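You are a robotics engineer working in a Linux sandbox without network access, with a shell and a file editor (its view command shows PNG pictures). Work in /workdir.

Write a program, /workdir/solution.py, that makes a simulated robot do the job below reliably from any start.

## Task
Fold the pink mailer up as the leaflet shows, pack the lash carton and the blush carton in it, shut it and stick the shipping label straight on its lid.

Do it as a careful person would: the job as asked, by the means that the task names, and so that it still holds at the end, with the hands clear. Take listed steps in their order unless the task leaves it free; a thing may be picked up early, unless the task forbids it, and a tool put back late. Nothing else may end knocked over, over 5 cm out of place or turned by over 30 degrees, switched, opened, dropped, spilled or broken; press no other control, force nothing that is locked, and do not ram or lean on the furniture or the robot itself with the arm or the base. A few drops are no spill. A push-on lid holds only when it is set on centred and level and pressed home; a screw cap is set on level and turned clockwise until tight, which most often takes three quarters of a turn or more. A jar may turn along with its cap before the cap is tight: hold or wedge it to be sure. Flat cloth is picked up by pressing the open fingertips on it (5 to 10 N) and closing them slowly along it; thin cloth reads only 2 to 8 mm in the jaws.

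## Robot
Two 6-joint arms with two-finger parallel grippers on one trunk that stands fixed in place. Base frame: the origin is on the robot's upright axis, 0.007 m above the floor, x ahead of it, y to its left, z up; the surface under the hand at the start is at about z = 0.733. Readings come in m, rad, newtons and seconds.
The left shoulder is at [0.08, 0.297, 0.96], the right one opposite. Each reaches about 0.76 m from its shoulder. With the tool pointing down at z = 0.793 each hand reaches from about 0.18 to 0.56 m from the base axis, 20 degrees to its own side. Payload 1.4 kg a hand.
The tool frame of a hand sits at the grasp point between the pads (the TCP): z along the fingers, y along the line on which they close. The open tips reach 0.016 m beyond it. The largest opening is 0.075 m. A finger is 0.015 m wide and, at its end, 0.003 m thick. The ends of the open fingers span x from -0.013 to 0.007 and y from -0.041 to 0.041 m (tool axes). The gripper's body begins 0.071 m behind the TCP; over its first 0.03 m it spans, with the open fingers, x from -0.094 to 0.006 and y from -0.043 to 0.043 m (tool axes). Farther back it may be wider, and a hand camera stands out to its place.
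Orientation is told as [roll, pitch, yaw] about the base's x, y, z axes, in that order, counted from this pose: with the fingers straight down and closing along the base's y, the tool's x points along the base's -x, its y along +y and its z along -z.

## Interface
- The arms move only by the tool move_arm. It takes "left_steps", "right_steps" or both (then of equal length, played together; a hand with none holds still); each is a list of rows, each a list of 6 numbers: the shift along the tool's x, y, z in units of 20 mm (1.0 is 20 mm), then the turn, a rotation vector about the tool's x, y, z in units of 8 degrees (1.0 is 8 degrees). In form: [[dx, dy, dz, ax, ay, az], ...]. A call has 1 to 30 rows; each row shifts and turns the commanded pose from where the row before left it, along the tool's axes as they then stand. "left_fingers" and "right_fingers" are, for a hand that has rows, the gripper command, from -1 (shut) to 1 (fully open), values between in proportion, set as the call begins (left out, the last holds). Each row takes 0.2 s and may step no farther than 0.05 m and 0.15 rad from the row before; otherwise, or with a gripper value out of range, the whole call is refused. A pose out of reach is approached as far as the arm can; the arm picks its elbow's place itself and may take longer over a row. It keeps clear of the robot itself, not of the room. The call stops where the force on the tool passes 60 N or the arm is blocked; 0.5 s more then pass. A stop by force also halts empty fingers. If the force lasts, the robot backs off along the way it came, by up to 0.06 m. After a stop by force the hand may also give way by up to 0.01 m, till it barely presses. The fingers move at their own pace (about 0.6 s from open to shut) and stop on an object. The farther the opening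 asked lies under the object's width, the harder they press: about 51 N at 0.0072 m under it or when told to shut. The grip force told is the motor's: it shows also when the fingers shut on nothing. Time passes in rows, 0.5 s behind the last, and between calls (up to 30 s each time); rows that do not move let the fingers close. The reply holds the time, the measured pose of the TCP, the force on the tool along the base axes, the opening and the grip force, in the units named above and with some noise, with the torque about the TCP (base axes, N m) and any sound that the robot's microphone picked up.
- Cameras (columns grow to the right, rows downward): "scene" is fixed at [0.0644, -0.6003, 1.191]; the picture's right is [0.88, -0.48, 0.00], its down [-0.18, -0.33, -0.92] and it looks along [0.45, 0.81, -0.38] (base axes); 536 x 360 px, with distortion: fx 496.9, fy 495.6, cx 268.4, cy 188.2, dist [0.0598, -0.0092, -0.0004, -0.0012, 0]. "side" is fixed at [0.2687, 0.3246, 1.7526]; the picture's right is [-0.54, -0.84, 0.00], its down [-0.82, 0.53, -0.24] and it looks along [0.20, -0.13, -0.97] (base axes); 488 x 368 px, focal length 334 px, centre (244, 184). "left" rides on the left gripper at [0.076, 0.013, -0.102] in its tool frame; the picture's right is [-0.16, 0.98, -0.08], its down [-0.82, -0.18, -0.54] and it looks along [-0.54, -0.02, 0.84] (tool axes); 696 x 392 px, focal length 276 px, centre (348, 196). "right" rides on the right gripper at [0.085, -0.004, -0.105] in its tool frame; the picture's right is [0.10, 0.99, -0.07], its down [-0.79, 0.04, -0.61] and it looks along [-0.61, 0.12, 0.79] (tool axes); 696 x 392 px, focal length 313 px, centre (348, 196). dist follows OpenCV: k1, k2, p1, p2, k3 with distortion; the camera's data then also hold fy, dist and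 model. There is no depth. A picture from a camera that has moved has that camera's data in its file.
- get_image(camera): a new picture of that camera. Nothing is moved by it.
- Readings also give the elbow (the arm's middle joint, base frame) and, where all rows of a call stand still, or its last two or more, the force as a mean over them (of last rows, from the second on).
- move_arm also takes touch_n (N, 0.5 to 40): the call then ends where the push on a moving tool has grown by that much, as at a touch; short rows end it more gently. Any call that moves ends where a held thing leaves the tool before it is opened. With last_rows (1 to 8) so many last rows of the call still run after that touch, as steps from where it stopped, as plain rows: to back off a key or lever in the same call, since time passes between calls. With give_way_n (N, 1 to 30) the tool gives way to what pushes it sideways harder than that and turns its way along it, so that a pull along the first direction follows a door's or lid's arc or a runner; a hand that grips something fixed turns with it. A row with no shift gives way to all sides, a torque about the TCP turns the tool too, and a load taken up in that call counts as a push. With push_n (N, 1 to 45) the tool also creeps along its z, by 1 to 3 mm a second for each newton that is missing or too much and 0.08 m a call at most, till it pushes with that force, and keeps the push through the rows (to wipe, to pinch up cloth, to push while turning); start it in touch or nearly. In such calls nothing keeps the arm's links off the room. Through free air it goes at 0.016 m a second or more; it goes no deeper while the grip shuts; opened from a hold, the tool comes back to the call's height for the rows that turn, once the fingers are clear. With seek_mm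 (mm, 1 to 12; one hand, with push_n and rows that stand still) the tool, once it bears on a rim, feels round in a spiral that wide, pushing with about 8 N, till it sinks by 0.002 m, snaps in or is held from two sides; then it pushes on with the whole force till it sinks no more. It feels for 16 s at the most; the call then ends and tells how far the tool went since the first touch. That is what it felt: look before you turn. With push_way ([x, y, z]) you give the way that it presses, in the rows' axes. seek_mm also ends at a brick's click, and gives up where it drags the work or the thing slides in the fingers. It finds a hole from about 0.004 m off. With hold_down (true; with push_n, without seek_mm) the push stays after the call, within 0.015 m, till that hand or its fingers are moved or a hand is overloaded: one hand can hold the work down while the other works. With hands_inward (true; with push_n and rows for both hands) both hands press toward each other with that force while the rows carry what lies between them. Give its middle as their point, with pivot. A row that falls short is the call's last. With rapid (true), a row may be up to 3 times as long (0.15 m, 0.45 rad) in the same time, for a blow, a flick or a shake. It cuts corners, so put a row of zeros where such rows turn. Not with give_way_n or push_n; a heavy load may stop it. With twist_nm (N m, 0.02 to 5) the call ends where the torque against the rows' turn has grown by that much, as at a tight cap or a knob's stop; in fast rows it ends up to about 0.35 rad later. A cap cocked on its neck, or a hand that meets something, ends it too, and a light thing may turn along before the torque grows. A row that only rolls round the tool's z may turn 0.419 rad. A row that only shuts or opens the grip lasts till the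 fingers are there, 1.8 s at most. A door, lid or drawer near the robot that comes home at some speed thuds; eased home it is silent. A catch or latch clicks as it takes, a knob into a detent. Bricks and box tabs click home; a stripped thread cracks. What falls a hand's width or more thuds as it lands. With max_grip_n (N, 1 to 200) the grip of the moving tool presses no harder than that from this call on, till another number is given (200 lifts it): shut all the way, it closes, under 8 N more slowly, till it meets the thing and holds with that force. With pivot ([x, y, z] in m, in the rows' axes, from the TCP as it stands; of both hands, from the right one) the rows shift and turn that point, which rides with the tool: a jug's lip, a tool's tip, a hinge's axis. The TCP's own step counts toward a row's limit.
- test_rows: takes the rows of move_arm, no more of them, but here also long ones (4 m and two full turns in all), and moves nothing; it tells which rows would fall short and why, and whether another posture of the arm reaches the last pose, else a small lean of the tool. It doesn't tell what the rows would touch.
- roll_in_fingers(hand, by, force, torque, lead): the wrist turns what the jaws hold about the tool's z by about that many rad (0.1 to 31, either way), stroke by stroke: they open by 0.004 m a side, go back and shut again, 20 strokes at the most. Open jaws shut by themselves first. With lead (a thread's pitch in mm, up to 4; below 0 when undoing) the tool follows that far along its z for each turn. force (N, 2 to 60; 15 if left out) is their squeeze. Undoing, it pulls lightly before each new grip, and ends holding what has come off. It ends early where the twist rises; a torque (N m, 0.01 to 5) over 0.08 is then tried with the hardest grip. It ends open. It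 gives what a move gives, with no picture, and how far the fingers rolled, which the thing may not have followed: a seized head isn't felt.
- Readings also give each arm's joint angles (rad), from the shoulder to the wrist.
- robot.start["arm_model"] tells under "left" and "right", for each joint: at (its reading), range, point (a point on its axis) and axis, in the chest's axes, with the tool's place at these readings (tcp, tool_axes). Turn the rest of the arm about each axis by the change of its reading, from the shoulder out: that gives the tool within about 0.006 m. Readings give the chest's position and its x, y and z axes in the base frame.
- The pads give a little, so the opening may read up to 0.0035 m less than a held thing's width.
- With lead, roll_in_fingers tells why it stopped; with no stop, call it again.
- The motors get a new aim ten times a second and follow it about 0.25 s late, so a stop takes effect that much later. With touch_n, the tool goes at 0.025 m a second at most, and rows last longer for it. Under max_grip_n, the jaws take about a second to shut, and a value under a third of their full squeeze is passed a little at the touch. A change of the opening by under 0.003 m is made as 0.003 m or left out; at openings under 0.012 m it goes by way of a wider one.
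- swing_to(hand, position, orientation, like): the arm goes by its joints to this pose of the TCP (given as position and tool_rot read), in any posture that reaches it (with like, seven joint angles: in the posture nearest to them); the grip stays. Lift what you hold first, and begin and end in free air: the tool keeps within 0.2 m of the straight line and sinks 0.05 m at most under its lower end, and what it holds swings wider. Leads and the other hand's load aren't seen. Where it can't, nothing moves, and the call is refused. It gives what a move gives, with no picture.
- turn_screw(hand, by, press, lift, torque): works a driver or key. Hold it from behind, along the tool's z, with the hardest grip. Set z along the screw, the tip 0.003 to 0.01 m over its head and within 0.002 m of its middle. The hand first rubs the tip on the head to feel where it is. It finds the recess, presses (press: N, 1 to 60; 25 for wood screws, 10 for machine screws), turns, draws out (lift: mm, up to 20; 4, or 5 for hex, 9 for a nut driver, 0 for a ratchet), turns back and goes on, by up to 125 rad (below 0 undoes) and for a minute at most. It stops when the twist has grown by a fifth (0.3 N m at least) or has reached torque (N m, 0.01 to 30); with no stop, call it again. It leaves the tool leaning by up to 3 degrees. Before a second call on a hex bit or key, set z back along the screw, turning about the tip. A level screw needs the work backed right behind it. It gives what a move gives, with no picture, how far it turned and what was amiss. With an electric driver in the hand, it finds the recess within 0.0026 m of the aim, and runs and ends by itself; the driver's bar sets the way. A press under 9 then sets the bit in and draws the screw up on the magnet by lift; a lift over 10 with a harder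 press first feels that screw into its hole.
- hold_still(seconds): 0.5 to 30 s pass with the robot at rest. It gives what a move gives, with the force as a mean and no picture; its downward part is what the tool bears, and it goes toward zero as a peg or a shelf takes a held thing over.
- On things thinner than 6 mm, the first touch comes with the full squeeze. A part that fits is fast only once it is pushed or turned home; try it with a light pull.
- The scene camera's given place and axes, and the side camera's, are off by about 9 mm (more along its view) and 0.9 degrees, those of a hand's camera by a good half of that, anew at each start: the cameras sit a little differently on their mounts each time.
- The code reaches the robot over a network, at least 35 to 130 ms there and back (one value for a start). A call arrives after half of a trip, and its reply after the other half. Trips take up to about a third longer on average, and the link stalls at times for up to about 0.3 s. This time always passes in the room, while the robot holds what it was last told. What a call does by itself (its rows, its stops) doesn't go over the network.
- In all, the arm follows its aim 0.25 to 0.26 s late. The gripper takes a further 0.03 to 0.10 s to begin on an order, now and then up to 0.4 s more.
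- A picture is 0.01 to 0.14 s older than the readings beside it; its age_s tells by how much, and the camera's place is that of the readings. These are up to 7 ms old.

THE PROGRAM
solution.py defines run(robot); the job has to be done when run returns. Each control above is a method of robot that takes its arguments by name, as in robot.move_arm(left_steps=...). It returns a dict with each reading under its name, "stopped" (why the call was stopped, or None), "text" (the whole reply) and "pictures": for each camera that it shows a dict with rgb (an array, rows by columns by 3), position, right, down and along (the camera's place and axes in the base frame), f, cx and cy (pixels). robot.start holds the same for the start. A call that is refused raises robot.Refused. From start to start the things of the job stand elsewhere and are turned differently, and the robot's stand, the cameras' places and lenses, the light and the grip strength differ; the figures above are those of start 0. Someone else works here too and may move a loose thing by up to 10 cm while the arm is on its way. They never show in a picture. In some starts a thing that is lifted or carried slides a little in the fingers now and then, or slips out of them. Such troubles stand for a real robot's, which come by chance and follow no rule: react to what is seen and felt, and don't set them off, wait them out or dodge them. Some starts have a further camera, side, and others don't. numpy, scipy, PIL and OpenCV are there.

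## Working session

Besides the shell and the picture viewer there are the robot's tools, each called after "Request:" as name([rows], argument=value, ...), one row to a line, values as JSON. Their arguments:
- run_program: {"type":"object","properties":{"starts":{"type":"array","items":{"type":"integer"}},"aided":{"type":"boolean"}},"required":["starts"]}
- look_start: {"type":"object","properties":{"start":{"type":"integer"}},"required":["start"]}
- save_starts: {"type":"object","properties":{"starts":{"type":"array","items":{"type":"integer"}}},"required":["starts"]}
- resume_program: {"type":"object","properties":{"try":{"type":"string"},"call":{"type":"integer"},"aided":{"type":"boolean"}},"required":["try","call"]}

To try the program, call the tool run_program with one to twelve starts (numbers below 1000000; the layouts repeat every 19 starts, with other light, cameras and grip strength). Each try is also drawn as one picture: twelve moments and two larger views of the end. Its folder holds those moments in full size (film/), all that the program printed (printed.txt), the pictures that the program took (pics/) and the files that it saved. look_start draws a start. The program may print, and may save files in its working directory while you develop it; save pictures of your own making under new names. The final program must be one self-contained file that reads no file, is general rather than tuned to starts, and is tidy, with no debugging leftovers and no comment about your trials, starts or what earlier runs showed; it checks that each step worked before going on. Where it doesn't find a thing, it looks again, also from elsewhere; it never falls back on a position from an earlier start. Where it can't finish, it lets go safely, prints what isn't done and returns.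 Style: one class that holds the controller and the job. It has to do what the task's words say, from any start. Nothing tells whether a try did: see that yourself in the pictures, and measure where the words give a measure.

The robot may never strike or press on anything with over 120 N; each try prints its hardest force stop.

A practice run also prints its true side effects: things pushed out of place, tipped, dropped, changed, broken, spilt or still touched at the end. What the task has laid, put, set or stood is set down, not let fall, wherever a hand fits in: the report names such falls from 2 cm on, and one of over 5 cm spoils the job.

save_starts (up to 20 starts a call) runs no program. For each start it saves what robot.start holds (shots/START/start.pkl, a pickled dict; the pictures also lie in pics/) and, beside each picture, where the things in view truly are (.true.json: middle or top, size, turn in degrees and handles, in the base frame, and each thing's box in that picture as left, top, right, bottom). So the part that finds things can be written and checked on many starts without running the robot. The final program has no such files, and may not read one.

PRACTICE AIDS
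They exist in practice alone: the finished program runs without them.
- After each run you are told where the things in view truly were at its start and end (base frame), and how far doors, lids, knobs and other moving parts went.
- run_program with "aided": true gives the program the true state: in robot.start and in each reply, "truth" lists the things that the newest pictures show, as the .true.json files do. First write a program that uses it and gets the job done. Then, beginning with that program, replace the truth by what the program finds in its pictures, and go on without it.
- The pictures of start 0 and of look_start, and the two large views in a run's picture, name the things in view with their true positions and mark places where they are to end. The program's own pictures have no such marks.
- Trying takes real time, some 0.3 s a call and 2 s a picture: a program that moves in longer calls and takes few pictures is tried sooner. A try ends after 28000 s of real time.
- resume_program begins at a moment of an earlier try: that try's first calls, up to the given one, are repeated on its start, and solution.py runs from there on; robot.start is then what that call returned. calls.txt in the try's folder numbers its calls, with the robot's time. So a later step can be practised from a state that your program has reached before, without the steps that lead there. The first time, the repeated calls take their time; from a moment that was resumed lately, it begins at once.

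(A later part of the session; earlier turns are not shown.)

Request:
run_program(starts=[313,314,310,320,306,107], aided=true)

```text
start 313: the program ran to its end; ended at 323 s after 179 calls; force stops 0; side effects: order lashes broken; order blush broken; picture: runs/104_start313/film.png
truly, at the start (base frame, m): pink mailer middle [0.439, 0.037, 0.74], turned -90.0 degrees; lash carton middle [0.579, 0.375, 0.748], turned 176.0 degrees; pink mailer inside top [0.443, 0.037, 0.742], turned -90.0 degrees; blush carton middle [0.628, 0.262, 0.748], turned -131.0 degrees; shipping label middle [0.562, -0.211, 0.814], turned -124.0 degrees; pink mailer left front ear middle [0.353, 0.157, 0.74], turned to -0.0 degrees (shut 90.0, open 0.0); pink mailer right front ear middle [0.353, -0.083, 0.74], turned to -0.0 degrees (shut 90.0, open 0.0); pink mailer front wall middle [0.352, 0.037, 0.74], turned to 0.0 degrees (shut 90.0, open 0.0); pink mailer left outer wall middle [0.439, 0.167, 0.74], turned to -0.0 degrees (shut 90.0, open 0.0); pink mailer left wall top middle [0.439, 0.202, 0.74], turned to 0.0 degrees (shut 90.0, open 0.0); pink mailer left inner wall middle [0.439, 0.236, 0.74], turned to 0.0 degrees (shut 90.0, open 0.0); pink mailer right outer wall middle [0.44, -0.093, 0.74], turned to -0.0 degrees (shut 90.0, open 0.0); pink mailer right wall top middle [0.44, -0.128, 0.74], turned to 0.0 degrees (shut 90.0, open 0.0); pink mailer right inner wall middle [0.44, -0.162, 0.74], turned to 0.0 degrees (shut 90.0, open 0.0); pink mailer left back ear middle [0.526, 0.157, 0.74], turned to 0.0 degrees (shut 90.0, open 0.0); pink mailer back wall middle [0.528, 0.037, 0.74], turned to -0.0 degrees (shut 90.0, open 0.0)
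truly, at the end (base frame, m): pink mailer middle [0.439, 0.037, 0.74], turned -90.0 degrees; lash carton middle [0.585, 0.374, 0.748], turned 176.0 degrees; pink mailer inside top [0.443, 0.037, 0.742], turned -90.0 degrees; blush carton middle [0.629, 0.263, 0.748], turned -131.0 degrees; shipping label middle [0.562, -0.211, 0.814], turned -124.0 degrees; pink mailer left lid wing middle [0.614, 0.147, 0.74], turned to 0.0 degrees (shut 90.0, open 0.0); label feeder middle [0.596, -0.234, 0.776], turned -124.0 degrees; pink mailer left back ear middle [0.526, 0.157, 0.74], turned to 0.0 degrees (shut 90.0, open 0.0); pink mailer right inner wall middle [0.44, -0.162, 0.74], turned to 0.0 degrees (shut 90.0, open 0.0); pink mailer left inner wall middle [0.439, 0.236, 0.74], turned to 0.0 degrees (shut 90.0, open 0.0); pink mailer right wall top middle [0.44, -0.128, 0.74], turned to 0.0 degrees (shut 90.0, open 0.0); pink mailer left wall top middle [0.439, 0.202, 0.74], turned to 0.0 degrees (shut 90.0, open 0.0); pink mailer right back ear middle [0.526, -0.083, 0.74], turned to 0.0 degrees (shut 90.0, open 0.0); pink mailer left outer wall middle [0.439, 0.167, 0.74], turned to -0.0 degrees (shut 90.0, open 0.0); pink mailer right outer wall middle [0.44, -0.093, 0.74], turned to -0.0 degrees (shut 90.0, open 0.0); pink mailer lid middle [0.614, 0.037, 0.74], turned to -0.0 degrees (shut 90.0, open 0.0)
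truly, parts that move: pink mailer left front ear turns from 90 (shut) to 0 (open) degrees: -0 at the start, -0 to -0 on the way, -0 at the end; pink mailer right front ear turns from 90 (shut) to 0 (open) degrees: -0 at the start, -0 to -0 on the way, -0 at the end; pink mailer front wall turns from 90 (shut) to 0 (open) degrees: 0 at the start, 0 to 0 on the way, 0 at the end; pink mailer left outer wall turns from 90 (shut) to 0 (open) degrees: -0 at the start, -0 to -0 on the way, -0 at the end; pink mailer left wall top turns from 90 (shut) to 0 (open) degrees: 0 at the start, 0 to 0 on the way, 0 at the end; pink mailer left inner wall turns from 90 (shut) to 0 (open) degrees: 0 at the start, 0 to 0 on the way, 0 at the end; pink mailer right outer wall turns from 90 (shut) to 0 (open) degrees: -0 at the start, -0 to -0 on the way, -0 at the end; pink mailer right wall top turns from 90 (shut) to 0 (open) degrees: 0 at the start, 0 to 0 on the way, 0 at the end

start 314: the program ran to its end; ended at 329 s after 182 calls; force stops 0; side effects: order lashes broken; order blush broken; picture: runs/104_start314/film.png
truly, at the start (base frame, m): pink mailer middle [0.301, 0.164, 0.749], turned -108.0 degrees; lash carton middle [0.575, 0.371, 0.756], turned 18.0 degrees; pink mailer inside top [0.305, 0.163, 0.751], turned -108.0 degrees; blush carton middle [0.356, 0.461, 0.757], turned -146.0 degrees; shipping label middle [0.512, -0.244, 0.823], turned -78.0 degrees; pink mailer right wall top middle [0.25, 0.007, 0.749], turned to 0.0 degrees (shut 90.0, open 0.0); pink mailer right inner wall middle [0.239, -0.025, 0.749], turned to 0.0 degrees (shut 90.0, open 0.0); pink mailer right outer wall middle [0.26, 0.04, 0.749], turned to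 -0.0 degrees (shut 90.0, open 0.0); pink mailer right back ear middle [0.346, 0.023, 0.749], turned to 0.0 degrees (shut 90.0, open 0.0); pink mailer right front ear middle [0.181, 0.077, 0.749], turned to -0.0 degrees (shut 90.0, open 0.0); pink mailer right lid wing middle [0.433, 0.005, 0.749], turned to 0.0 degrees (shut 90.0, open 0.0); pink mailer back wall middle [0.385, 0.137, 0.749], turned to -0.0 degrees (shut 90.0, open 0.0); pink mailer left front ear middle [0.256, 0.305, 0.749], turned to -0.0 degrees (shut 90.0, open 0.0); pink mailer left outer wall middle [0.341, 0.288, 0.749], turned to -0.0 degrees (shut 90.0, open 0.0); pink mailer left wall top middle [0.352, 0.321, 0.749], turned to 0.0 degrees (shut 90.0, open 0.0); pink mailer front wall middle [0.217, 0.191, 0.749], turned to 0.0 degrees (shut 90.0, open 0.0)
truly, at the end (base frame, m): pink mailer middle [0.301, 0.164, 0.749], turned -108.0 degrees; lash carton middle [0.576, 0.373, 0.756], turned 18.0 degrees; pink mailer inside top [0.305, 0.163, 0.751], turned -108.0 degrees; blush carton middle [0.358, 0.461, 0.757], turned -147.0 degrees; shipping label middle [0.512, -0.244, 0.823], turned -78.0 degrees; pink mailer left inner wall middle [0.363, 0.353, 0.749], turned to 0.0 degrees (shut 90.0, open 0.0); label feeder middle [0.552, -0.235, 0.785], turned -78.0 degrees; pink mailer left wall top middle [0.352, 0.321, 0.749], turned to 0.0 degrees (shut 90.0, open 0.0); pink mailer left outer wall middle [0.341, 0.288, 0.749], turned to -0.0 degrees (shut 90.0, open 0.0); pink mailer left front ear middle [0.256, 0.305, 0.749], turned to -0.0 degrees (shut 90.0, open 0.0); pink mailer left back ear middle [0.42, 0.251, 0.749], turned to 0.0 degrees (shut 90.0, open 0.0); pink mailer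 left lid wing middle [0.501, 0.215, 0.749], turned to 0.0 degrees (shut 90.0, open 0.0); pink mailer right lid wing middle [0.433, 0.005, 0.749], turned to 0.0 degrees (shut 90.0, open 0.0); pink mailer front wall middle [0.217, 0.191, 0.749], turned to 0.0 degrees (shut 90.0, open 0.0); pink mailer back wall middle [0.385, 0.137, 0.749], turned to -0.0 degrees (shut 90.0, open 0.0); pink mailer right back ear middle [0.346, 0.023, 0.749], turned to 0.0 degrees (shut 90.0, open 0.0)
truly, parts that move: pink mailer right wall top turns from 90 (shut) to 0 (open) degrees: 0 at the start, 0 to 0 on the way, 0 at the end; pink mailer right inner wall turns from 90 (shut) to 0 (open) degrees: 0 at the start, 0 to 0 on the way, 0 at the end; pink mailer right outer wall turns from 90 (shut) to 0 (open) degrees: -0 at the start, -0 to -0 on the way, -0 at the end; pink mailer right back ear turns from 90 (shut) to 0 (open) degrees: 0 at the start, 0 to 0 on the way, 0 at the end; pink mailer right front ear turns from 90 (shut) to 0 (open) degrees: -0 at the start, -0 to -0 on the way, -0 at the end; pink mailer right lid wing turns from 90 (shut) to 0 (open) degrees: 0 at the start, 0 to 0 on the way, 0 at the end; pink mailer back wall turns from 90 (shut) to 0 (open) degrees: -0 at the start, -0 to -0 on the way, -0 at the end; pink mailer left front ear turns from 90 (shut) to 0 (open) degrees: -0 at the start, -0 to -0 on the way, -0 at the end

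start 310: the program ran to its end; ended at 292 s after 184 calls; force stops 0; side effects: order lashes broken; order blush broken; picture: runs/104_start310/film.png
truly, at the start (base frame, m): pink mailer middle [0.543, -0.074, 0.745], turned 85.0 degrees; lash carton middle [0.442, 0.169, 0.751], turned 150.0 degrees; pink mailer inside top [0.539, -0.074, 0.746], turned 85.0 degrees; blush carton middle [0.713, 0.104, 0.752], turned -174.0 degrees; shipping label middle [0.279, -0.461, 0.818], turned -108.0 degrees; pink mailer left lid wing middle [0.359, -0.17, 0.745], turned to 0.0 degrees (shut 90.0, open 0.0); pink mailer tuck flap middle [0.286, -0.053, 0.745], turned to -0.0 degrees (shut 90.0, open 0.0); pink mailer lid middle [0.369, -0.06, 0.745], turned to -0.0 degrees (shut 90.0, open 0.0); pink mailer left back ear middle [0.446, -0.187, 0.745], turned to 0.0 degrees (shut 90.0, open 0.0); pink mailer back wall middle [0.455, -0.067, 0.745], turned to -0.0 degrees (shut 90.0, open 0.0); pink mailer right lid wing middle [0.378, 0.05, 0.745], turned to 0.0 degrees (shut 90.0, open 0.0); pink mailer left outer wall middle [0.532, -0.204, 0.745], turned to -0.0 degrees (shut 90.0, open 0.0); pink mailer left wall top middle [0.529, -0.239, 0.745], turned to 0.0 degrees (shut 90.0, open 0.0); pink mailer left inner wall middle [0.526, -0.273, 0.745], turned to 0.0 degrees (shut 90.0, open 0.0); label feeder middle [0.317, -0.473, 0.781], turned -108.0 degrees; pink mailer right back ear middle [0.467, 0.052, 0.745], turned to 0.0 degrees (shut 90.0, open 0.0)
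truly, at the end (base frame, m): pink mailer middle [0.543, -0.074, 0.745], turned 85.0 degrees; lash carton middle [0.443, 0.169, 0.751], turned 150.0 degrees; pink mailer inside top [0.539, -0.074, 0.746], turned 85.0 degrees; blush carton middle [0.726, 0.098, 0.752], turned -175.0 degrees; shipping label middle [0.279, -0.461, 0.818], turned -108.0 degrees; pink mailer right front ear middle [0.639, 0.038, 0.745], turned to -0.0 degrees (shut 90.0, open 0.0); label feeder middle [0.317, -0.473, 0.781], turned -108.0 degrees; pink mailer right inner wall middle [0.559, 0.124, 0.745], turned to 0.0 degrees (shut 90.0, open 0.0); pink mailer right wall top middle [0.557, 0.09, 0.745], turned to 0.0 degrees (shut 90.0, open 0.0); pink mailer right outer wall middle [0.554, 0.055, 0.745], turned to -0.0 degrees (shut 90.0, open 0.0); pink mailer front wall middle [0.63, -0.082, 0.745], turned to 0.0 degrees (shut 90.0, open 0.0); wax strip box middle [0.935, 0.142, 0.819], turned -128.0 degrees; pink mailer right back ear middle [0.467, 0.052, 0.745], turned to 0.0 degrees (shut 90.0, open 0.0); mailer leaflet middle [0.826, -0.167, 0.876], turned -104.0 degrees; pink mailer back wall middle [0.455, -0.067, 0.745], turned to -0.0 degrees (shut 90.0, open 0.0); hair net box middle [0.975, 0.267, 0.781], turned -168.0 degrees
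truly, parts that move: pink mailer left lid wing turns from 90 (shut) to 0 (open) degrees: 0 at the start, 0 to 0 on the way, 0 at the end; pink mailer tuck flap turns from 90 (shut) to 0 (open) degrees: -0 at the start, -0 to -0 on the way, -0 at the end; pink mailer lid turns from 90 (shut) to 0 (open) degrees: -0 at the start, -0 to -0 on the way, -0 at the end; pink mailer left back ear turns from 90 (shut) to 0 (open) degrees: 0 at the start, 0 to 0 on the way, 0 at the end; pink mailer back wall turns from 90 (shut) to 0 (open) degrees: -0 at the start, -0 to -0 on the way, -0 at the end; pink mailer right lid wing turns from 90 (shut) to 0 (open) degrees: 0 at the start, 0 to 0 on the way, 0 at the end; pink mailer left outer wall turns from 90 (shut) to 0 (open) degrees: -0 at the start, -0 to -0 on the way, -0 at the end; pink mailer left wall top turns from 90 (shut) to 0 (open) degrees: 0 at the start, 0 to 0 on the way, 0 at the end

start 320: the program ran to its end; ended at 275 s after 183 calls; force stops 0; side effects: order lashes broken; order blush broken; picture: runs/104_start320/film.png
truly, at the start (base frame, m): pink mailer middle [0.403, 0.027, 0.748], turned -72.0 degrees; lash carton middle [0.348, 0.333, 0.755], turned 87.0 degrees; pink mailer inside top [0.407, 0.028, 0.749], turned -72.0 degrees; blush carton middle [0.651, 0.378, 0.755], turned -75.0 degrees; shipping label middle [0.575, -0.238, 0.821], turned -74.0 degrees; pink mailer left front ear middle [0.283, 0.113, 0.748], turned to -0.0 degrees (shut 90.0, open 0.0); pink mailer left inner wall middle [0.34, 0.216, 0.748], turned to 0.0 degrees (shut 90.0, open 0.0); pink mailer left wall top middle [0.351, 0.183, 0.748], turned to 0.0 degrees (shut 90.0, open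 0.0); pink mailer left outer wall middle [0.362, 0.15, 0.748], turned to -0.0 degrees (shut 90.0, open 0.0); pink mailer left back ear middle [0.447, 0.168, 0.748], turned to 0.0 degrees (shut 90.0, open 0.0); pink mailer front wall middle [0.32, -0.001, 0.748], turned to 0.0 degrees (shut 90.0, open 0.0); pink mailer back wall middle [0.487, 0.055, 0.748], turned to -0.0 degrees (shut 90.0, open 0.0); pink mailer left lid wing middle [0.534, 0.187, 0.748], turned to 0.0 degrees (shut 90.0, open 0.0); pink mailer right inner wall middle [0.466, -0.162, 0.748], turned to 0.0 degrees (shut 90.0, open 0.0); pink mailer right front ear middle [0.359, -0.114, 0.748], turned to -0.0 degrees (shut 90.0, open 0.0); pink mailer right wall top middle [0.455, -0.13, 0.748], turned to 0.0 degrees (shut 90.0, open 0.0)
truly, at the end (base frame, m): pink mailer middle [0.403, 0.027, 0.748], turned -72.0 degrees; lash carton middle [0.347, 0.334, 0.755], turned 86.0 degrees; pink mailer inside top [0.407, 0.028, 0.749], turned -72.0 degrees; blush carton middle [0.649, 0.381, 0.755], turned -75.0 degrees; shipping label middle [0.575, -0.238, 0.821], turned -74.0 degrees; label feeder middle [0.614, -0.227, 0.784], turned -74.0 degrees; wax strip box middle [0.814, 0.44, 0.824], turned -83.0 degrees; pink mailer right inner wall middle [0.466, -0.162, 0.748], turned to 0.0 degrees (shut 90.0, open 0.0); pink mailer right wall top middle [0.455, -0.13, 0.748], turned to 0.0 degrees (shut 90.0, open 0.0); pink mailer right outer wall middle [0.444, -0.097, 0.748], turned to -0.0 degrees (shut 90.0, open 0.0); pink mailer left lid wing middle [0.534, 0.187, 0.748], turned to 0.0 degrees (shut 90.0, open 0.0); pink mailer right back ear middle [0.523, -0.06, 0.748], turned to 0.0 degrees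 (shut 90.0, open 0.0); pink mailer right front ear middle [0.359, -0.114, 0.748], turned to -0.0 degrees (shut 90.0, open 0.0); hair net box middle [0.843, 0.577, 0.808], turned -108.0 degrees; pink mailer right lid wing middle [0.604, -0.023, 0.748], turned to 0.0 degrees (shut 90.0, open 0.0); pink mailer tuck flap middle [0.647, 0.108, 0.748], turned to -0.0 degrees (shut 90.0, open 0.0)
truly, parts that move: pink mailer left front ear turns from 90 (shut) to 0 (open) degrees: -0 at the start, -0 to -0 on the way, -0 at the end; pink mailer left inner wall turns from 90 (shut) to 0 (open) degrees: 0 at the start, 0 to 0 on the way, 0 at the end; pink mailer left wall top turns from 90 (shut) to 0 (open) degrees: 0 at the start, 0 to 0 on the way, 0 at the end; pink mailer left outer wall turns from 90 (shut) to 0 (open) degrees: -0 at the start, -0 to -0 on the way, -0 at the end; pink mailer left back ear turns from 90 (shut) to 0 (open) degrees: 0 at the start, 0 to 0 on the way, 0 at the end; pink mailer front wall turns from 90 (shut) to 0 (open) degrees: 0 at the start, 0 to 0 on the way, 0 at the end; pink mailer back wall turns from 90 (shut) to 0 (open) degrees: -0 at the start, -0 to -0 on the way, -0 at the end; pink mailer left lid wing turns from 90 (shut) to 0 (open) degrees: 0 at the start, 0 to 0 on the way, 0 at the end

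start 306: the program ran to its end; ended at 276 s after 180 calls; force stops 0; side effects: none; picture: runs/104_start306/film.png
truly, at the start (base frame, m): pink mailer middle [0.403, 0.031, 0.736], turned -145.0 degrees; lash carton middle [0.534, 0.415, 0.743], turned 149.0 degrees; pink mailer inside top [0.405, 0.028, 0.737], turned -145.0 degrees; blush carton middle [0.425, 0.345, 0.744], turned 123.0 degrees; shipping label middle [0.435, -0.27, 0.81], turned -135.0 degrees; pink mailer right wall top middle [0.268, -0.064, 0.736], turned to 0.0 degrees (shut 90.0, open 0.0); pink mailer right outer wall middle [0.296, -0.044, 0.736], turned to -0.0 degrees (shut 90.0, open 0.0); pink mailer right inner wall middle [0.24, -0.084, 0.736], turned to 0.0 degrees (shut 90.0, open 0.0); pink mailer right front ear middle [0.255, 0.033, 0.736], turned to -0.0 degrees (shut 90.0, open 0.0); pink mailer right back ear middle [0.355, -0.109, 0.736], turned to 0.0 degrees (shut 90.0, open 0.0); pink mailer left front ear middle [0.451, 0.171, 0.736], turned to -0.0 degrees (shut 90.0, open 0.0); pink mailer front wall middle [0.352, 0.103, 0.736], turned to 0.0 degrees (shut 90.0, open 0.0); pink mailer back wall middle [0.454, -0.041, 0.736], turned to -0.0 degrees (shut 90.0, open 0.0); pink mailer right lid wing middle [0.413, -0.176, 0.736], turned to 0.0 degrees (shut 90.0, open 0.0); pink mailer left outer wall middle [0.509, 0.106, 0.736], turned to -0.0 degrees (shut 90.0, open 0.0); pink mailer left wall top middle [0.538, 0.126, 0.736], turned to 0.0 degrees (shut 90.0, open 0.0)
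truly, at the end (base frame, m): pink mailer middle [0.403, 0.031, 0.736], turned -145.0 degrees; lash carton middle [0.533, 0.413, 0.743], turned 148.0 degrees; pink mailer inside top [0.405, 0.028, 0.737], turned -145.0 degrees; blush carton middle [0.424, 0.345, 0.744], turned 123.0 degrees; shipping label middle [0.435, -0.27, 0.81], turned -135.0 degrees; label feeder middle [0.463, -0.299, 0.772], turned -135.0 degrees; pink mailer right lid wing middle [0.413, -0.176, 0.736], turned to 0.0 degrees (shut 90.0, open 0.0); pink mailer left front ear middle [0.451, 0.171, 0.736], turned to -0.0 degrees (shut 90.0, open 0.0); pink mailer right back ear middle [0.355, -0.109, 0.736], turned to 0.0 degrees (shut 90.0, open 0.0); pink mailer tuck flap middle [0.551, -0.18, 0.736], turned to -0.0 degrees (shut 90.0, open 0.0); pink mailer lid middle [0.503, -0.112, 0.736], turned to -0.0 degrees (shut 90.0, open 0.0); pink mailer left inner wall middle [0.566, 0.145, 0.736], turned to 0.0 degrees (shut 90.0, open 0.0); pink mailer left wall top middle [0.538, 0.126, 0.736], turned to 0.0 degrees (shut 90.0, open 0.0); pink mailer front wall middle [0.352, 0.103, 0.736], turned to 0.0 degrees (shut 90.0, open 0.0); pink mailer left outer wall middle [0.509, 0.106, 0.736], turned to -0.0 degrees (shut 90.0, open 0.0); pink mailer back wall middle [0.454, -0.041, 0.736], turned to -0.0 degrees (shut 90.0, open 0.0)
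truly, parts that move: pink mailer right wall top turns from 90 (shut) to 0 (open) degrees: 0 at the start, 0 to 0 on the way, 0 at the end; pink mailer right outer wall turns from 90 (shut) to 0 (open) degrees: -0 at the start, -0 to -0 on the way, -0 at the end; pink mailer right inner wall turns from 90 (shut) to 0 (open) degrees: 0 at the start, 0 to 0 on the way, 0 at the end; pink mailer right front ear turns from 90 (shut) to 0 (open) degrees: -0 at the start, -0 to -0 on the way, -0 at the end; pink mailer right back ear turns from 90 (shut) to 0 (open) degrees: 0 at the start, 0 to 0 on the way, 0 at the end; pink mailer left front ear turns from 90 (shut) to 0 (open) degrees: -0 at the start, -0 to -0 on the way, -0 at the end; pink mailer front wall turns from 90 (shut) to 0 (open) degrees: 0 at the start, 0 to 0 on the way, 0 at the end; pink mailer back wall turns from 90 (shut) to 0 (open) degrees: -0 at the start, -0 to -0 on the way, -0 at the end

start 107: the program ran to its end; ended at 336 s after 181 calls; force stops 0; side effects: order lashes broken; order blush broken; picture: runs/104_start107/film.png
truly, at the start (base frame, m): pink mailer middle [0.431, -0.052, 0.739], turned -104.0 degrees; lash carton middle [0.59, 0.329, 0.746], turned -130.0 degrees; pink mailer inside top [0.435, -0.053, 0.741], turned -104.0 degrees; blush carton middle [0.572, 0.235, 0.747], turned -6.0 degrees; shipping label middle [0.515, -0.459, 0.813], turned -136.0 degrees; pink mailer right outer wall middle [0.4, -0.178, 0.739], turned to -0.0 degrees (shut 90.0, open 0.0); pink mailer right front ear middle [0.318, -0.147, 0.739], turned to -0.0 degrees (shut 90.0, open 0.0); pink mailer right wall top middle [0.391, -0.212, 0.739], turned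 to 0.0 degrees (shut 90.0, open 0.0); pink mailer right inner wall middle [0.383, -0.245, 0.739], turned to 0.0 degrees (shut 90.0, open 0.0); pink mailer right back ear middle [0.486, -0.19, 0.739], turned to 0.0 degrees (shut 90.0, open 0.0); pink mailer front wall middle [0.346, -0.031, 0.739], turned to 0.0 degrees (shut 90.0, open 0.0); pink mailer back wall middle [0.517, -0.074, 0.739], turned to -0.0 degrees (shut 90.0, open 0.0); pink mailer right lid wing middle [0.574, -0.202, 0.739], turned to 0.0 degrees (shut 90.0, open 0.0); pink mailer left front ear middle [0.377, 0.085, 0.739], turned to -0.0 degrees (shut 90.0, open 0.0); pink mailer lid middle [0.601, -0.095, 0.739], turned to -0.0 degrees (shut 90.0, open 0.0); pink mailer left outer wall middle [0.463, 0.074, 0.739], turned to -0.0 degrees (shut 90.0, open 0.0)
truly, at the end (base frame, m): pink mailer middle [0.431, -0.052, 0.739], turned -104.0 degrees; lash carton middle [0.59, 0.331, 0.746], turned -130.0 degrees; pink mailer inside top [0.435, -0.053, 0.741], turned -104.0 degrees; blush carton middle [0.573, 0.235, 0.747], turned -7.0 degrees; shipping label middle [0.515, -0.459, 0.813], turned -136.0 degrees; label feeder middle [0.544, -0.488, 0.775], turned -136.0 degrees; pink mailer left inner wall middle [0.48, 0.141, 0.739], turned to 0.0 degrees (shut 90.0, open 0.0); pink mailer left wall top middle [0.472, 0.108, 0.739], turned to 0.0 degrees (shut 90.0, open 0.0); pink mailer left back ear middle [0.545, 0.043, 0.739], turned to 0.0 degrees (shut 90.0, open 0.0); pink mailer left outer wall middle [0.463, 0.074, 0.739], turned to -0.0 degrees (shut 90.0, open 0.0); pink mailer left lid wing middle [0.628, 0.012, 0.739], turned to 0.0 degrees (shut 90.0, open 0.0); pink mailer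 left front ear middle [0.377, 0.085, 0.739], turned to -0.0 degrees (shut 90.0, open 0.0); pink mailer right inner wall middle [0.383, -0.245, 0.739], turned to 0.0 degrees (shut 90.0, open 0.0); pink mailer right wall top middle [0.391, -0.212, 0.739], turned to 0.0 degrees (shut 90.0, open 0.0); pink mailer right back ear middle [0.486, -0.19, 0.739], turned to 0.0 degrees (shut 90.0, open 0.0); pink mailer right lid wing middle [0.574, -0.202, 0.739], turned to 0.0 degrees (shut 90.0, open 0.0)
truly, parts that move: pink mailer right outer wall turns from 90 (shut) to 0 (open) degrees: -0 at the start, -0 to -0 on the way, -0 at the end; pink mailer right front ear turns from 90 (shut) to 0 (open) degrees: -0 at the start, -0 to -0 on the way, -0 at the end; pink mailer right wall top turns from 90 (shut) to 0 (open) degrees: 0 at the start, 0 to 0 on the way, 0 at the end; pink mailer right inner wall turns from 90 (shut) to 0 (open) degrees: 0 at the start, 0 to 0 on the way, 0 at the end; pink mailer right back ear turns from 90 (shut) to 0 (open) degrees: 0 at the start, 0 to 0 on the way, 0 at the end; pink mailer front wall turns from 90 (shut) to 0 (open) degrees: 0 at the start, 0 to 0 on the way, 0 at the end; pink mailer back wall turns from 90 (shut) to 0 (open) degrees: -0 at the start, -0 to -0 on the way, -0 at the end; pink mailer right lid wing turns from 90 (shut) to 0 (open) degrees: 0 at the start, 0 to 0 on the way, 0 at the end
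```

```bash
cd /workdir && ./last.sh | grep -vE "^\[|^\{" | sed -E "s/; the commanded.*//; s/\/[0-9.]+s//g" | cut -c1-150
```

```text
## runs/104_start107
lash true [0.097, 0.046, 0.017] est 42.9 lean 18
  A5 near 41.6/4.9 41.6/5.4 41.6/5.6 41.6/5.3 41.6/4.8
   ! 49 59.4 ['heard: crack']
  A5 wide 40.9/6.1 41.3/5.6 40.3/6.4 40.6/4.6 40.6/4.9
   ! 59 80.2 ['stopped in row 4 (left hand): the held thing left the tool
  C5 40.3/0.1 41.3/0.1 41.3/0.0 40.3/0.0 41.3/0.0
  A2 27.7/1.2 28.4/1.0 26.7/4.2 26.4/4.7 26.4/4.6
  A8 26.1/9.9 26.1/7.8 26.1/8.9 26.1/7.3 26.1/9.3
  up 26.4/6.7 26.1/10.1 26.1/10.5 24.4/14.4 21.1/23.9 21.1/29.9 20.8/36.2 20.8/53.0 22.1/6.5
blush true [0.054, 0.054, 0.019] est 54.6 lean 18
   ! 120 199.6 ['heard: crack']
  A5 near 52.5/4.5 51.2/6.3 51.2/5.4 43.9/9.3 42.2/7.6
  A5 wide 42.9/4.1 42.6/4.4 42.2/7.5 42.9/3.7 42.2/7.9
  C5 52.1/0.2 52.8/0.0 51.8/0.0 52.8/0.1 52.8/0.0
  A2 37.0/14.0 36.3/4.3 34.0/4.3 33.3/3.9 32.7/3.7
  A8 32.3/9.5 32.3/9.6 32.3/9.6 31.7/7.9 31.7/9.3
  up 31.0/5.8 31.0/10.0 31.0/9.2 30.4/14.8 26.1/20.2 25.1/29.2 25.1/35.9 24.8/52.4 26.1/6.5
## runs/104_start306
lash true [0.089, 0.042, 0.017] est 40.5 lean 18
  A5 near 42.0/3.0 42.0/3.2 41.8/4.5 41.8/5.2 41.8/6.9
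  A5 wide 41.8/5.8 41.8/5.2 41.8/5.4 41.8/5.5 41.8/5.0
  C5 41.8/6.5 41.8/7.1 41.8/7.1 41.8/7.1 41.8/7.4
  A2 42.0/2.1 41.8/4.7 42.0/1.8 41.8/4.1 41.8/6.8
  A8 41.8/6.3 41.8/5.4 41.8/5.6 41.8/4.6 41.8/4.4
  up 41.8/7.3 41.4/12.9 41.4/13.3 41.4/16.5 41.1/19.5 40.7/31.6 40.7/37.5 40.5/57.2 41.8/7.1
blush true [0.056, 0.056, 0.019] est 55.5 lean 18
  A5 near 55.9/6.0 55.9/6.9 55.7/8.5 55.9/6.7 55.9/6.8
  A5 wide 55.7/8.4 55.7/9.1 55.9/6.5 55.9/6.9 55.7/7.1
  C5 55.7/7.7 55.9/7.0 55.7/8.3 55.9/7.0 55.9/6.9
  A2 55.9/5.6 56.1/1.8 55.9/6.3 55.9/5.9 56.1/1.6
  A8 55.7/7.1 55.7/7.4 55.7/7.0 55.7/10.0 55.7/10.2
  up 55.7/11.3 55.4/12.0 55.7/11.1 55.4/15.7 55.2/20.2 54.8/32.7 54.8/36.7 54.3/56.7 55.9/6.9
## runs/104_start310
lash true [0.101, 0.048, 0.016] est 47.3 lean 18
  A5 near 47.0/7.7 46.9/9.5 47.0/7.7 46.9/9.3 47.0/7.7
  A5 wide 47.2/7.3 47.0/7.6 47.2/7.2 47.0/7.6 47.2/6.5
  C5 47.0/7.4 47.0/7.4 47.0/7.8 47.2/7.2 47.0/8.3
  A2 47.2/6.3 47.2/6.6 47.2/6.3 47.2/6.4 47.2/6.6
  A8 46.7/11.8 46.7/11.5 47.0/7.7 46.7/11.8 46.7/11.2
   ! 99 150.4 ['heard: crack']
  up 47.0/8.2 46.9/10.1 46.7/11.1 46.6/14.3 46.1/21.5 41.8/29.9 40.0/31.4 31.7/50.3 32.6/7.4
blush true [0.051, 0.051, 0.018] est 47.7 lean 48
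  A5 near 50.2/8.0 50.4/6.9 50.4/6.5 50.4/6.7 50.4/6.6
  A5 wide 50.7/3.8 50.4/7.5 50.9/3.2 50.4/7.7 50.7/3.2
  C5 50.2/9.9 50.4/7.5 50.4/7.3 50.4/7.1 50.4/7.2
  A2 50.6/7.0 50.6/6.9 50.6/5.8 50.6/7.0 50.6/6.6
  A8 50.4/7.6 50.4/7.9 50.4/7.4 50.4/7.7 50.6/7.1
   ! 181 285.8 ['heard: crack']
  up 50.2/10.5 50.2/11.5 50.2/11.6 50.1/14.8 49.8/20.6 49.4/33.2 49.1/32.9 44.6/49.8 46.2/4.1
## runs/104_start313
lash true [0.101, 0.048, 0.018] est 48.2 lean 18
   ! 41 42.6 ['heard: crack']
  A5 near 46.2/5.3 42.5/7.0 37.7/14.0 32.3/0.5 32.6/4.4
  A5 wide 32.0/7.8 32.0/8.7 32.0/8.7 32.0/8.2 32.0/8.6
  C5 46.2/0.0 46.2/0.1 45.2/0.0 45.6/0.1 46.6/0.1
  A2 32.6/4.5 31.3/4.9 32.0/2.4 29.6/4.1 29.6/4.2
  A8 29.2/8.6 29.2/8.5 28.9/8.6 28.6/7.1 28.6/9.2
  up 28.6/5.9 28.2/11.9 28.2/10.2 27.9/13.8 23.1/19.2 22.4/29.0 22.1/38.6 22.1/50.1 23.1/6.1
blush true [0.05, 0.05, 0.018] est 47.4 lean 30
   ! 116 198.2 ['heard: crack']
  A5 near 48.3/6.5 48.3/5.9 42.2/5.3 41.1/5.9 40.8/8.4
  A5 wide 40.5/5.2 39.8/7.7 39.8/8.5 39.8/8.2 39.8/7.6
  C5 45.9/0.0 45.9/0.1 45.9/0.0 45.6/0.1 44.9/0.0
  A2 40.5/4.4 40.5/4.8 40.5/4.0 39.4/5.5 39.4/5.0
  A8 39.4/5.4 38.8/8.0 38.8/10.3 38.8/6.9 38.8/9.3
  up 38.4/6.6 38.4/7.0 37.7/11.7 37.7/14.7 33.7/20.3 26.2/24.1 23.1/30.8 22.8/50.0 24.1/6.0
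## runs/104_start314
lash true [0.089, 0.042, 0.017] est 41.1 lean 18
  A5 near 40.0/4.2 40.0/4.2 38.9/4.9 37.7/5.2 37.7/4.5
   ! 51 59.2 ['heard: crack']
  A5 wide 37.0/5.9 36.3/5.8 36.3/5.4 36.3/4.9 36.3/5.6
  C5 39.6/0.1 37.0/2.5 39.2/0.0 39.2/0.0 39.2/0.1
  A2 36.3/4.6 37.0/2.5 36.6/3.8 36.6/4.5 37.0/2.0
  A8 33.7/6.4 33.3/6.4 32.2/6.6 31.8/7.5 31.1/7.5
  up 31.4/6.2 31.1/7.4 28.9/9.1 26.3/12.7 19.2/23.2 18.9/29.3 18.9/36.4 18.9/50.8 20.0/6.6
blush true [0.05, 0.05, 0.019] est 50.9 lean 18
   ! 121 191.9 ['heard: crack']
  A5 near 48.1/5.9 47.7/6.7 47.4/7.1 40.7/13.2 35.2/5.2
  A5 wide 34.8/8.9 34.4/4.0 34.0/6.6 33.7/5.3 33.7/6.3
  C5 48.5/0.1 48.5/0.0 48.8/0.1 47.7/0.0 47.7/0.1
  A2 33.7/5.4 34.0/1.9 33.3/4.1 32.6/4.5 32.2/4.0
  A8 31.8/7.5 31.8/9.5 31.8/9.0 31.8/9.7 31.8/8.3
  up 31.8/5.6 31.4/12.1 31.4/12.7 31.4/15.2 26.3/20.0 23.7/29.7 23.3/39.9 23.3/51.0 24.1/6.1
## runs/104_start320
lash true [0.093, 0.044, 0.018] est 42.5 lean 18
  A5 near 43.7/3.8 43.3/6.4 43.3/7.1 43.5/6.5 43.3/6.9
  A5 wide 43.5/5.8 43.7/4.2 43.5/5.1 43.7/4.5 43.5/5.1
  C5 43.3/6.9 43.5/6.3 43.3/7.2 43.3/7.3 43.3/7.0
  A2 43.5/6.1 43.9/2.1 43.7/4.2 43.5/4.9 44.1/1.7
  A8 43.3/7.9 43.5/5.8 43.5/5.2 43.5/5.6 43.5/5.0
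   ! 104 146.6 ['heard: crack']
  up 43.5/5.5 43.1/11.1 43.1/11.2 42.8/14.8 42.4/23.9 40.3/28.9 38.8/30.4 32.7/45.5 34.0/6.4
blush true [0.053, 0.053, 0.017] est 50.7 lean 36
  A5 near 52.2/4.8 52.1/9.3 52.2/6.0 52.2/5.8 52.2/5.0
  A5 wide 52.2/5.2 52.2/6.5 52.2/6.3 52.2/6.5 52.2/6.2
  C5 52.1/7.2 52.1/7.2 52.1/6.9 52.1/6.8 52.1/6.4
  A2 52.4/2.5 52.2/4.3 52.2/5.0 52.2/4.9 52.6/2.0
  A8 52.1/7.6 52.1/5.4 52.1/6.1 52.1/5.9 52.1/6.6
   ! 180 270.2 ['heard: crack']
  up 52.1/7.2 51.7/11.8 51.7/11.6 51.5/14.9 51.1/23.2 50.7/29.9 50.3/31.9 45.2/43.0 46.7/8.1
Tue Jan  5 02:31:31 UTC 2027
```

```bash
cd /workdir && cat > t91.py <<'E'
import pickle,sys,glob,numpy as np
for s in sys.argv[2:]:
    L=pickle.load(open(f'runs/{sys.argv[1]}_start{s}/log.pkl','rb'))
    L=[x for x in L if 'left_gripper_width' in x[2]]; print('\n#',s); last=None; pm=None
    for i,(name,k,r,st) in enumerate(L[1:],1):
        if 'max_grip_n' in k and k['max_grip_n']<9:
            p=L[i-1][2]; w,w0=1e3*r['left_gripper_width'],1e3*p['left_gripper_width']; m=(k['max_grip_n'],k['left_fingers']>-1)
            if m!=pm: print('\n ',m,end=' '); pm=m
            print(f'{w0-w:.0f}mm/{r["time"]-p["time"]:.1f}s'+(f'/Δ{last-w:.1f}' if last and last-w>.6 and not m[1] else ''),end=' ')
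            if not m[1]: last=w
E
python3 t91.py 104 313 314 107 320 | cut -c1-200
```

```text
# 313

  (5, False) 9mm/2.0s 13mm/2.3s/Δ3.7 18mm/2.7s/Δ4.8 23mm/3.2s/Δ5.4 23mm/3.0s 40mm/4.2s 40mm/4.0s 40mm/4.1s 40mm/4.1s 40mm/4.0s 
  (5, np.True_) 9mm/1.6s 9mm/1.7s 10mm/1.8s 10mm/2.0s 9mm/1.8s 
  (2, False) 23mm/2.8s 24mm/3.5s/Δ1.3 23mm/2.8s 25mm/3.5s/Δ2.4 26mm/3.2s 
  (8, False) 42mm/4.2s 43mm/4.2s 43mm/4.2s 43mm/4.4s 44mm/4.4s 
  (7, False) 27mm/3.2s 
  (5, False) 32mm/3.6s/Δ5.5 5mm/1.7s 6mm/1.8s 12mm/2.5s/Δ6.1 14mm/2.4s/Δ1.1 13mm/2.2s 31mm/4.2s 31mm/3.6s/Δ0.7 31mm/3.4s 31mm/3.6s 31mm/3.4s 
  (5, np.True_) 9mm/2.0s 9mm/1.8s 9mm/1.8s 9mm/2.0s 10mm/1.8s 
  (2, False) 14mm/2.2s 14mm/2.2s 14mm/2.4s 15mm/2.9s/Δ1.1 15mm/2.4s 
  (8, False) 32mm/3.5s 33mm/3.9s 33mm/3.6s 33mm/3.6s 33mm/3.6s 
  (7, False) 16mm/2.9s 
  (5, False) 31mm/3.9s/Δ14.3 
# 314

  (5, False) 8mm/2.1s 8mm/1.8s 9mm/2.0s/Δ1.1 10mm/2.1s/Δ1.2 11mm/2.2s 28mm/3.4s/Δ0.7 28mm/3.2s/Δ0.7 29mm/3.3s 29mm/3.4s 29mm/3.4s 
  (5, np.True_) 9mm/1.9s 12mm/1.8s 9mm/1.8s 9mm/1.8s 9mm/1.9s 
  (2, False) 12mm/2.2s 12mm/2.3s 11mm/2.2s 11mm/2.2s 12mm/2.2s 
  (8, False) 31mm/3.7s/Δ3.3 31mm/3.6s 33mm/3.4s/Δ1.1 33mm/3.6s 34mm/3.9s/Δ0.7 
  (7, False) 17mm/2.6s 
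  (5, False) 28mm/3.5s/Δ11.4 11mm/2.3s 10mm/2.0s 10mm/2.0s 17mm/2.6s/Δ6.7 22mm/3.6s/Δ5.5 40mm/4.0s 40mm/4.4s 40mm/4.0s 41mm/4.5s 41mm/4.3s 
  (5, np.True_) 9mm/1.6s 9mm/1.7s 9mm/1.6s 10mm/1.8s 10mm/1.8s 
  (2, False) 24mm/3.0s 24mm/3.1s 25mm/3.2s/Δ0.7 26mm/3.6s/Δ0.7 26mm/3.2s 
  (8, False) 43mm/4.3s 43mm/4.2s 43mm/4.6s 43mm/4.3s 43mm/4.2s 
  (7, False) 26mm/3.3s 
  (5, False) 34mm/3.8s/Δ7.7 
# 107

  (5, False) 9mm/2.3s 8mm/2.0s 8mm/1.8s 8mm/2.0s 8mm/1.8s 26mm/3.3s/Δ0.7 26mm/3.2s 27mm/3.2s/Δ1.0 26mm/3.0s 26mm/3.2s 
  (5, np.True_) 9mm/2.1s 0mm/0.8s 9mm/2.0s 9mm/1.8s 10mm/1.8s 9mm/1.8s 
  (2, False) 23mm/3.3s/Δ12.9 22mm/2.8s 24mm/3.5s/Δ1.7 23mm/3.0s 23mm/2.8s 
  (8, False) 41mm/4.2s 41mm/4.3s 40mm/4.0s 41mm/4.1s 40mm/4.0s 
  (7, False) 24mm/3.0s 
  (5, False) 28mm/3.2s/Δ4.3 9mm/2.0s 10mm/2.2s/Δ1.3 11mm/2.1s 17mm/2.5s/Δ7.3 19mm/2.8s/Δ1.7 32mm/3.6s 32mm/3.5s 32mm/3.6s 32mm/3.4s 33mm/3.7s/Δ0.7 
  (5, np.True_) 9mm/1.8s 9mm/1.8s 10mm/1.8s 9mm/1.9s 9mm/1.8s 
  (2, False) 25mm/3.4s/Δ5.2 26mm/3.7s/Δ0.7 27mm/3.6s/Δ2.3 29mm/3.6s/Δ0.7 29mm/3.4s/Δ0.6 
  (8, False) 43mm/4.2s 43mm/4.2s 43mm/4.2s 43mm/4.2s/Δ0.6 43mm/4.4s 
  (7, False) 31mm/4.1s/Δ0.7 
  (5, False) 36mm/3.8s/Δ4.9 
# 320

  (5, False) 5mm/1.6s 6mm/1.8s 6mm/2.1s 6mm/1.8s 6mm/1.7s 23mm/3.2s 23mm/3.0s 23mm/3.0s 23mm/2.9s 23mm/2.9s 
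  (5, np.True_) 6mm/1.7s 6mm/1.8s 6mm/1.8s 6mm/1.8s 6mm/1.6s 
  (2, False) 6mm/1.8s 6mm/1.6s 5mm/1.6s 6mm/1.8s 6mm/1.8s 
  (8, False) 23mm/2.8s/Δ0.8 23mm/2.8s 23mm/2.8s 23mm/2.8s 23mm/2.8s 
  (7, False) 6mm/1.7s 
  (5, False) 16mm/2.6s/Δ9.5 5mm/1.8s 5mm/1.8s 6mm/1.8s 6mm/1.8s 6mm/1.8s 23mm/3.0s 23mm/3.0s 23mm/3.0s 23mm/2.8s 23mm/2.8s 
  (5, np.True_) 6mm/1.7s 6mm/1.8s 6mm/1.6s 6mm/2.0s 6mm/2.0s 
  (2, False) 6mm/2.0s 5mm/1.8s 5mm/1.8s 5mm/1.8s 6mm/1.8s 
  (8, False) 23mm/2.8s 23mm/2.8s 23mm/2.8s 23mm/3.0s 23mm/3.0s 
  (7, False) 6mm/1.8s 
  (5, False) 11mm/2.0s/Δ5.4 
```

```bash
cd /workdir && cat > dev/e31.py <<'E'
def experiment(j,tag):
    j.survey(); gauge(j); rng=np.random.default_rng(0)
    for name,modes in zip(CARTONS,((9,5),(5,9))):
        j.find_carton(name); frame,grasp=j.choose_grasp(name); w=j.cartons[name][1][1]; wide=min(75,w+24)
        j.move(fingers={"left": wide}, speed=200, left=[j.on_carton(frame, grasp, up) for up in (50, 25)])
        j.settle("left", within=2)
        j.move(speed=80, left=[j.on_carton(frame, grasp)])
        dprint(name,'true',j.robot.T[name+' carton']['size'],'est',round(w,1),'lean',grasp[0]); w=1e3*j.robot.T[name+' carton']['size'][1]
        for mx in modes:
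            for _ in range(5):
                width=w+rng.uniform(1,2); s=f'  P{mx}'
                for _ in range(13):
                    for opening in (width + 4.4, width):
                        t=j.reading['time']; j.move(fingers={"left": opening}, squeeze=mx, left=[j.goal["left"]] * 2)
                    F=j.reading["left_finger_force"]; s+=f' {width:.1f}:{j.opening("left"):.1f}'+(f'/{F}' if F>.5 else '')+('*' if j.reading["time"]-t>1.45 else '')
                    if F>3: break
                    width-=1-F/5
                w=j.opening("left")
                j.move(left=[j.on_carton(frame, grasp, 25)]); s+=f' | {j.opening("left"):.1f}/{j.reading["left_finger_force"]}'
                j.move(speed=40,left=[j.on_carton(frame, grasp, 0,1)]); s+=f' {j.opening("left"):.1f}/{j.reading["left_finger_force"]}'
                dprint(s)
        j.move(fingers={"left": wide}, left=[j.goal["left"]] * 3 + [j.on_carton(frame, grasp, 80)])
E
./build.sh dev/e31.py
```

```text
(no output)
```

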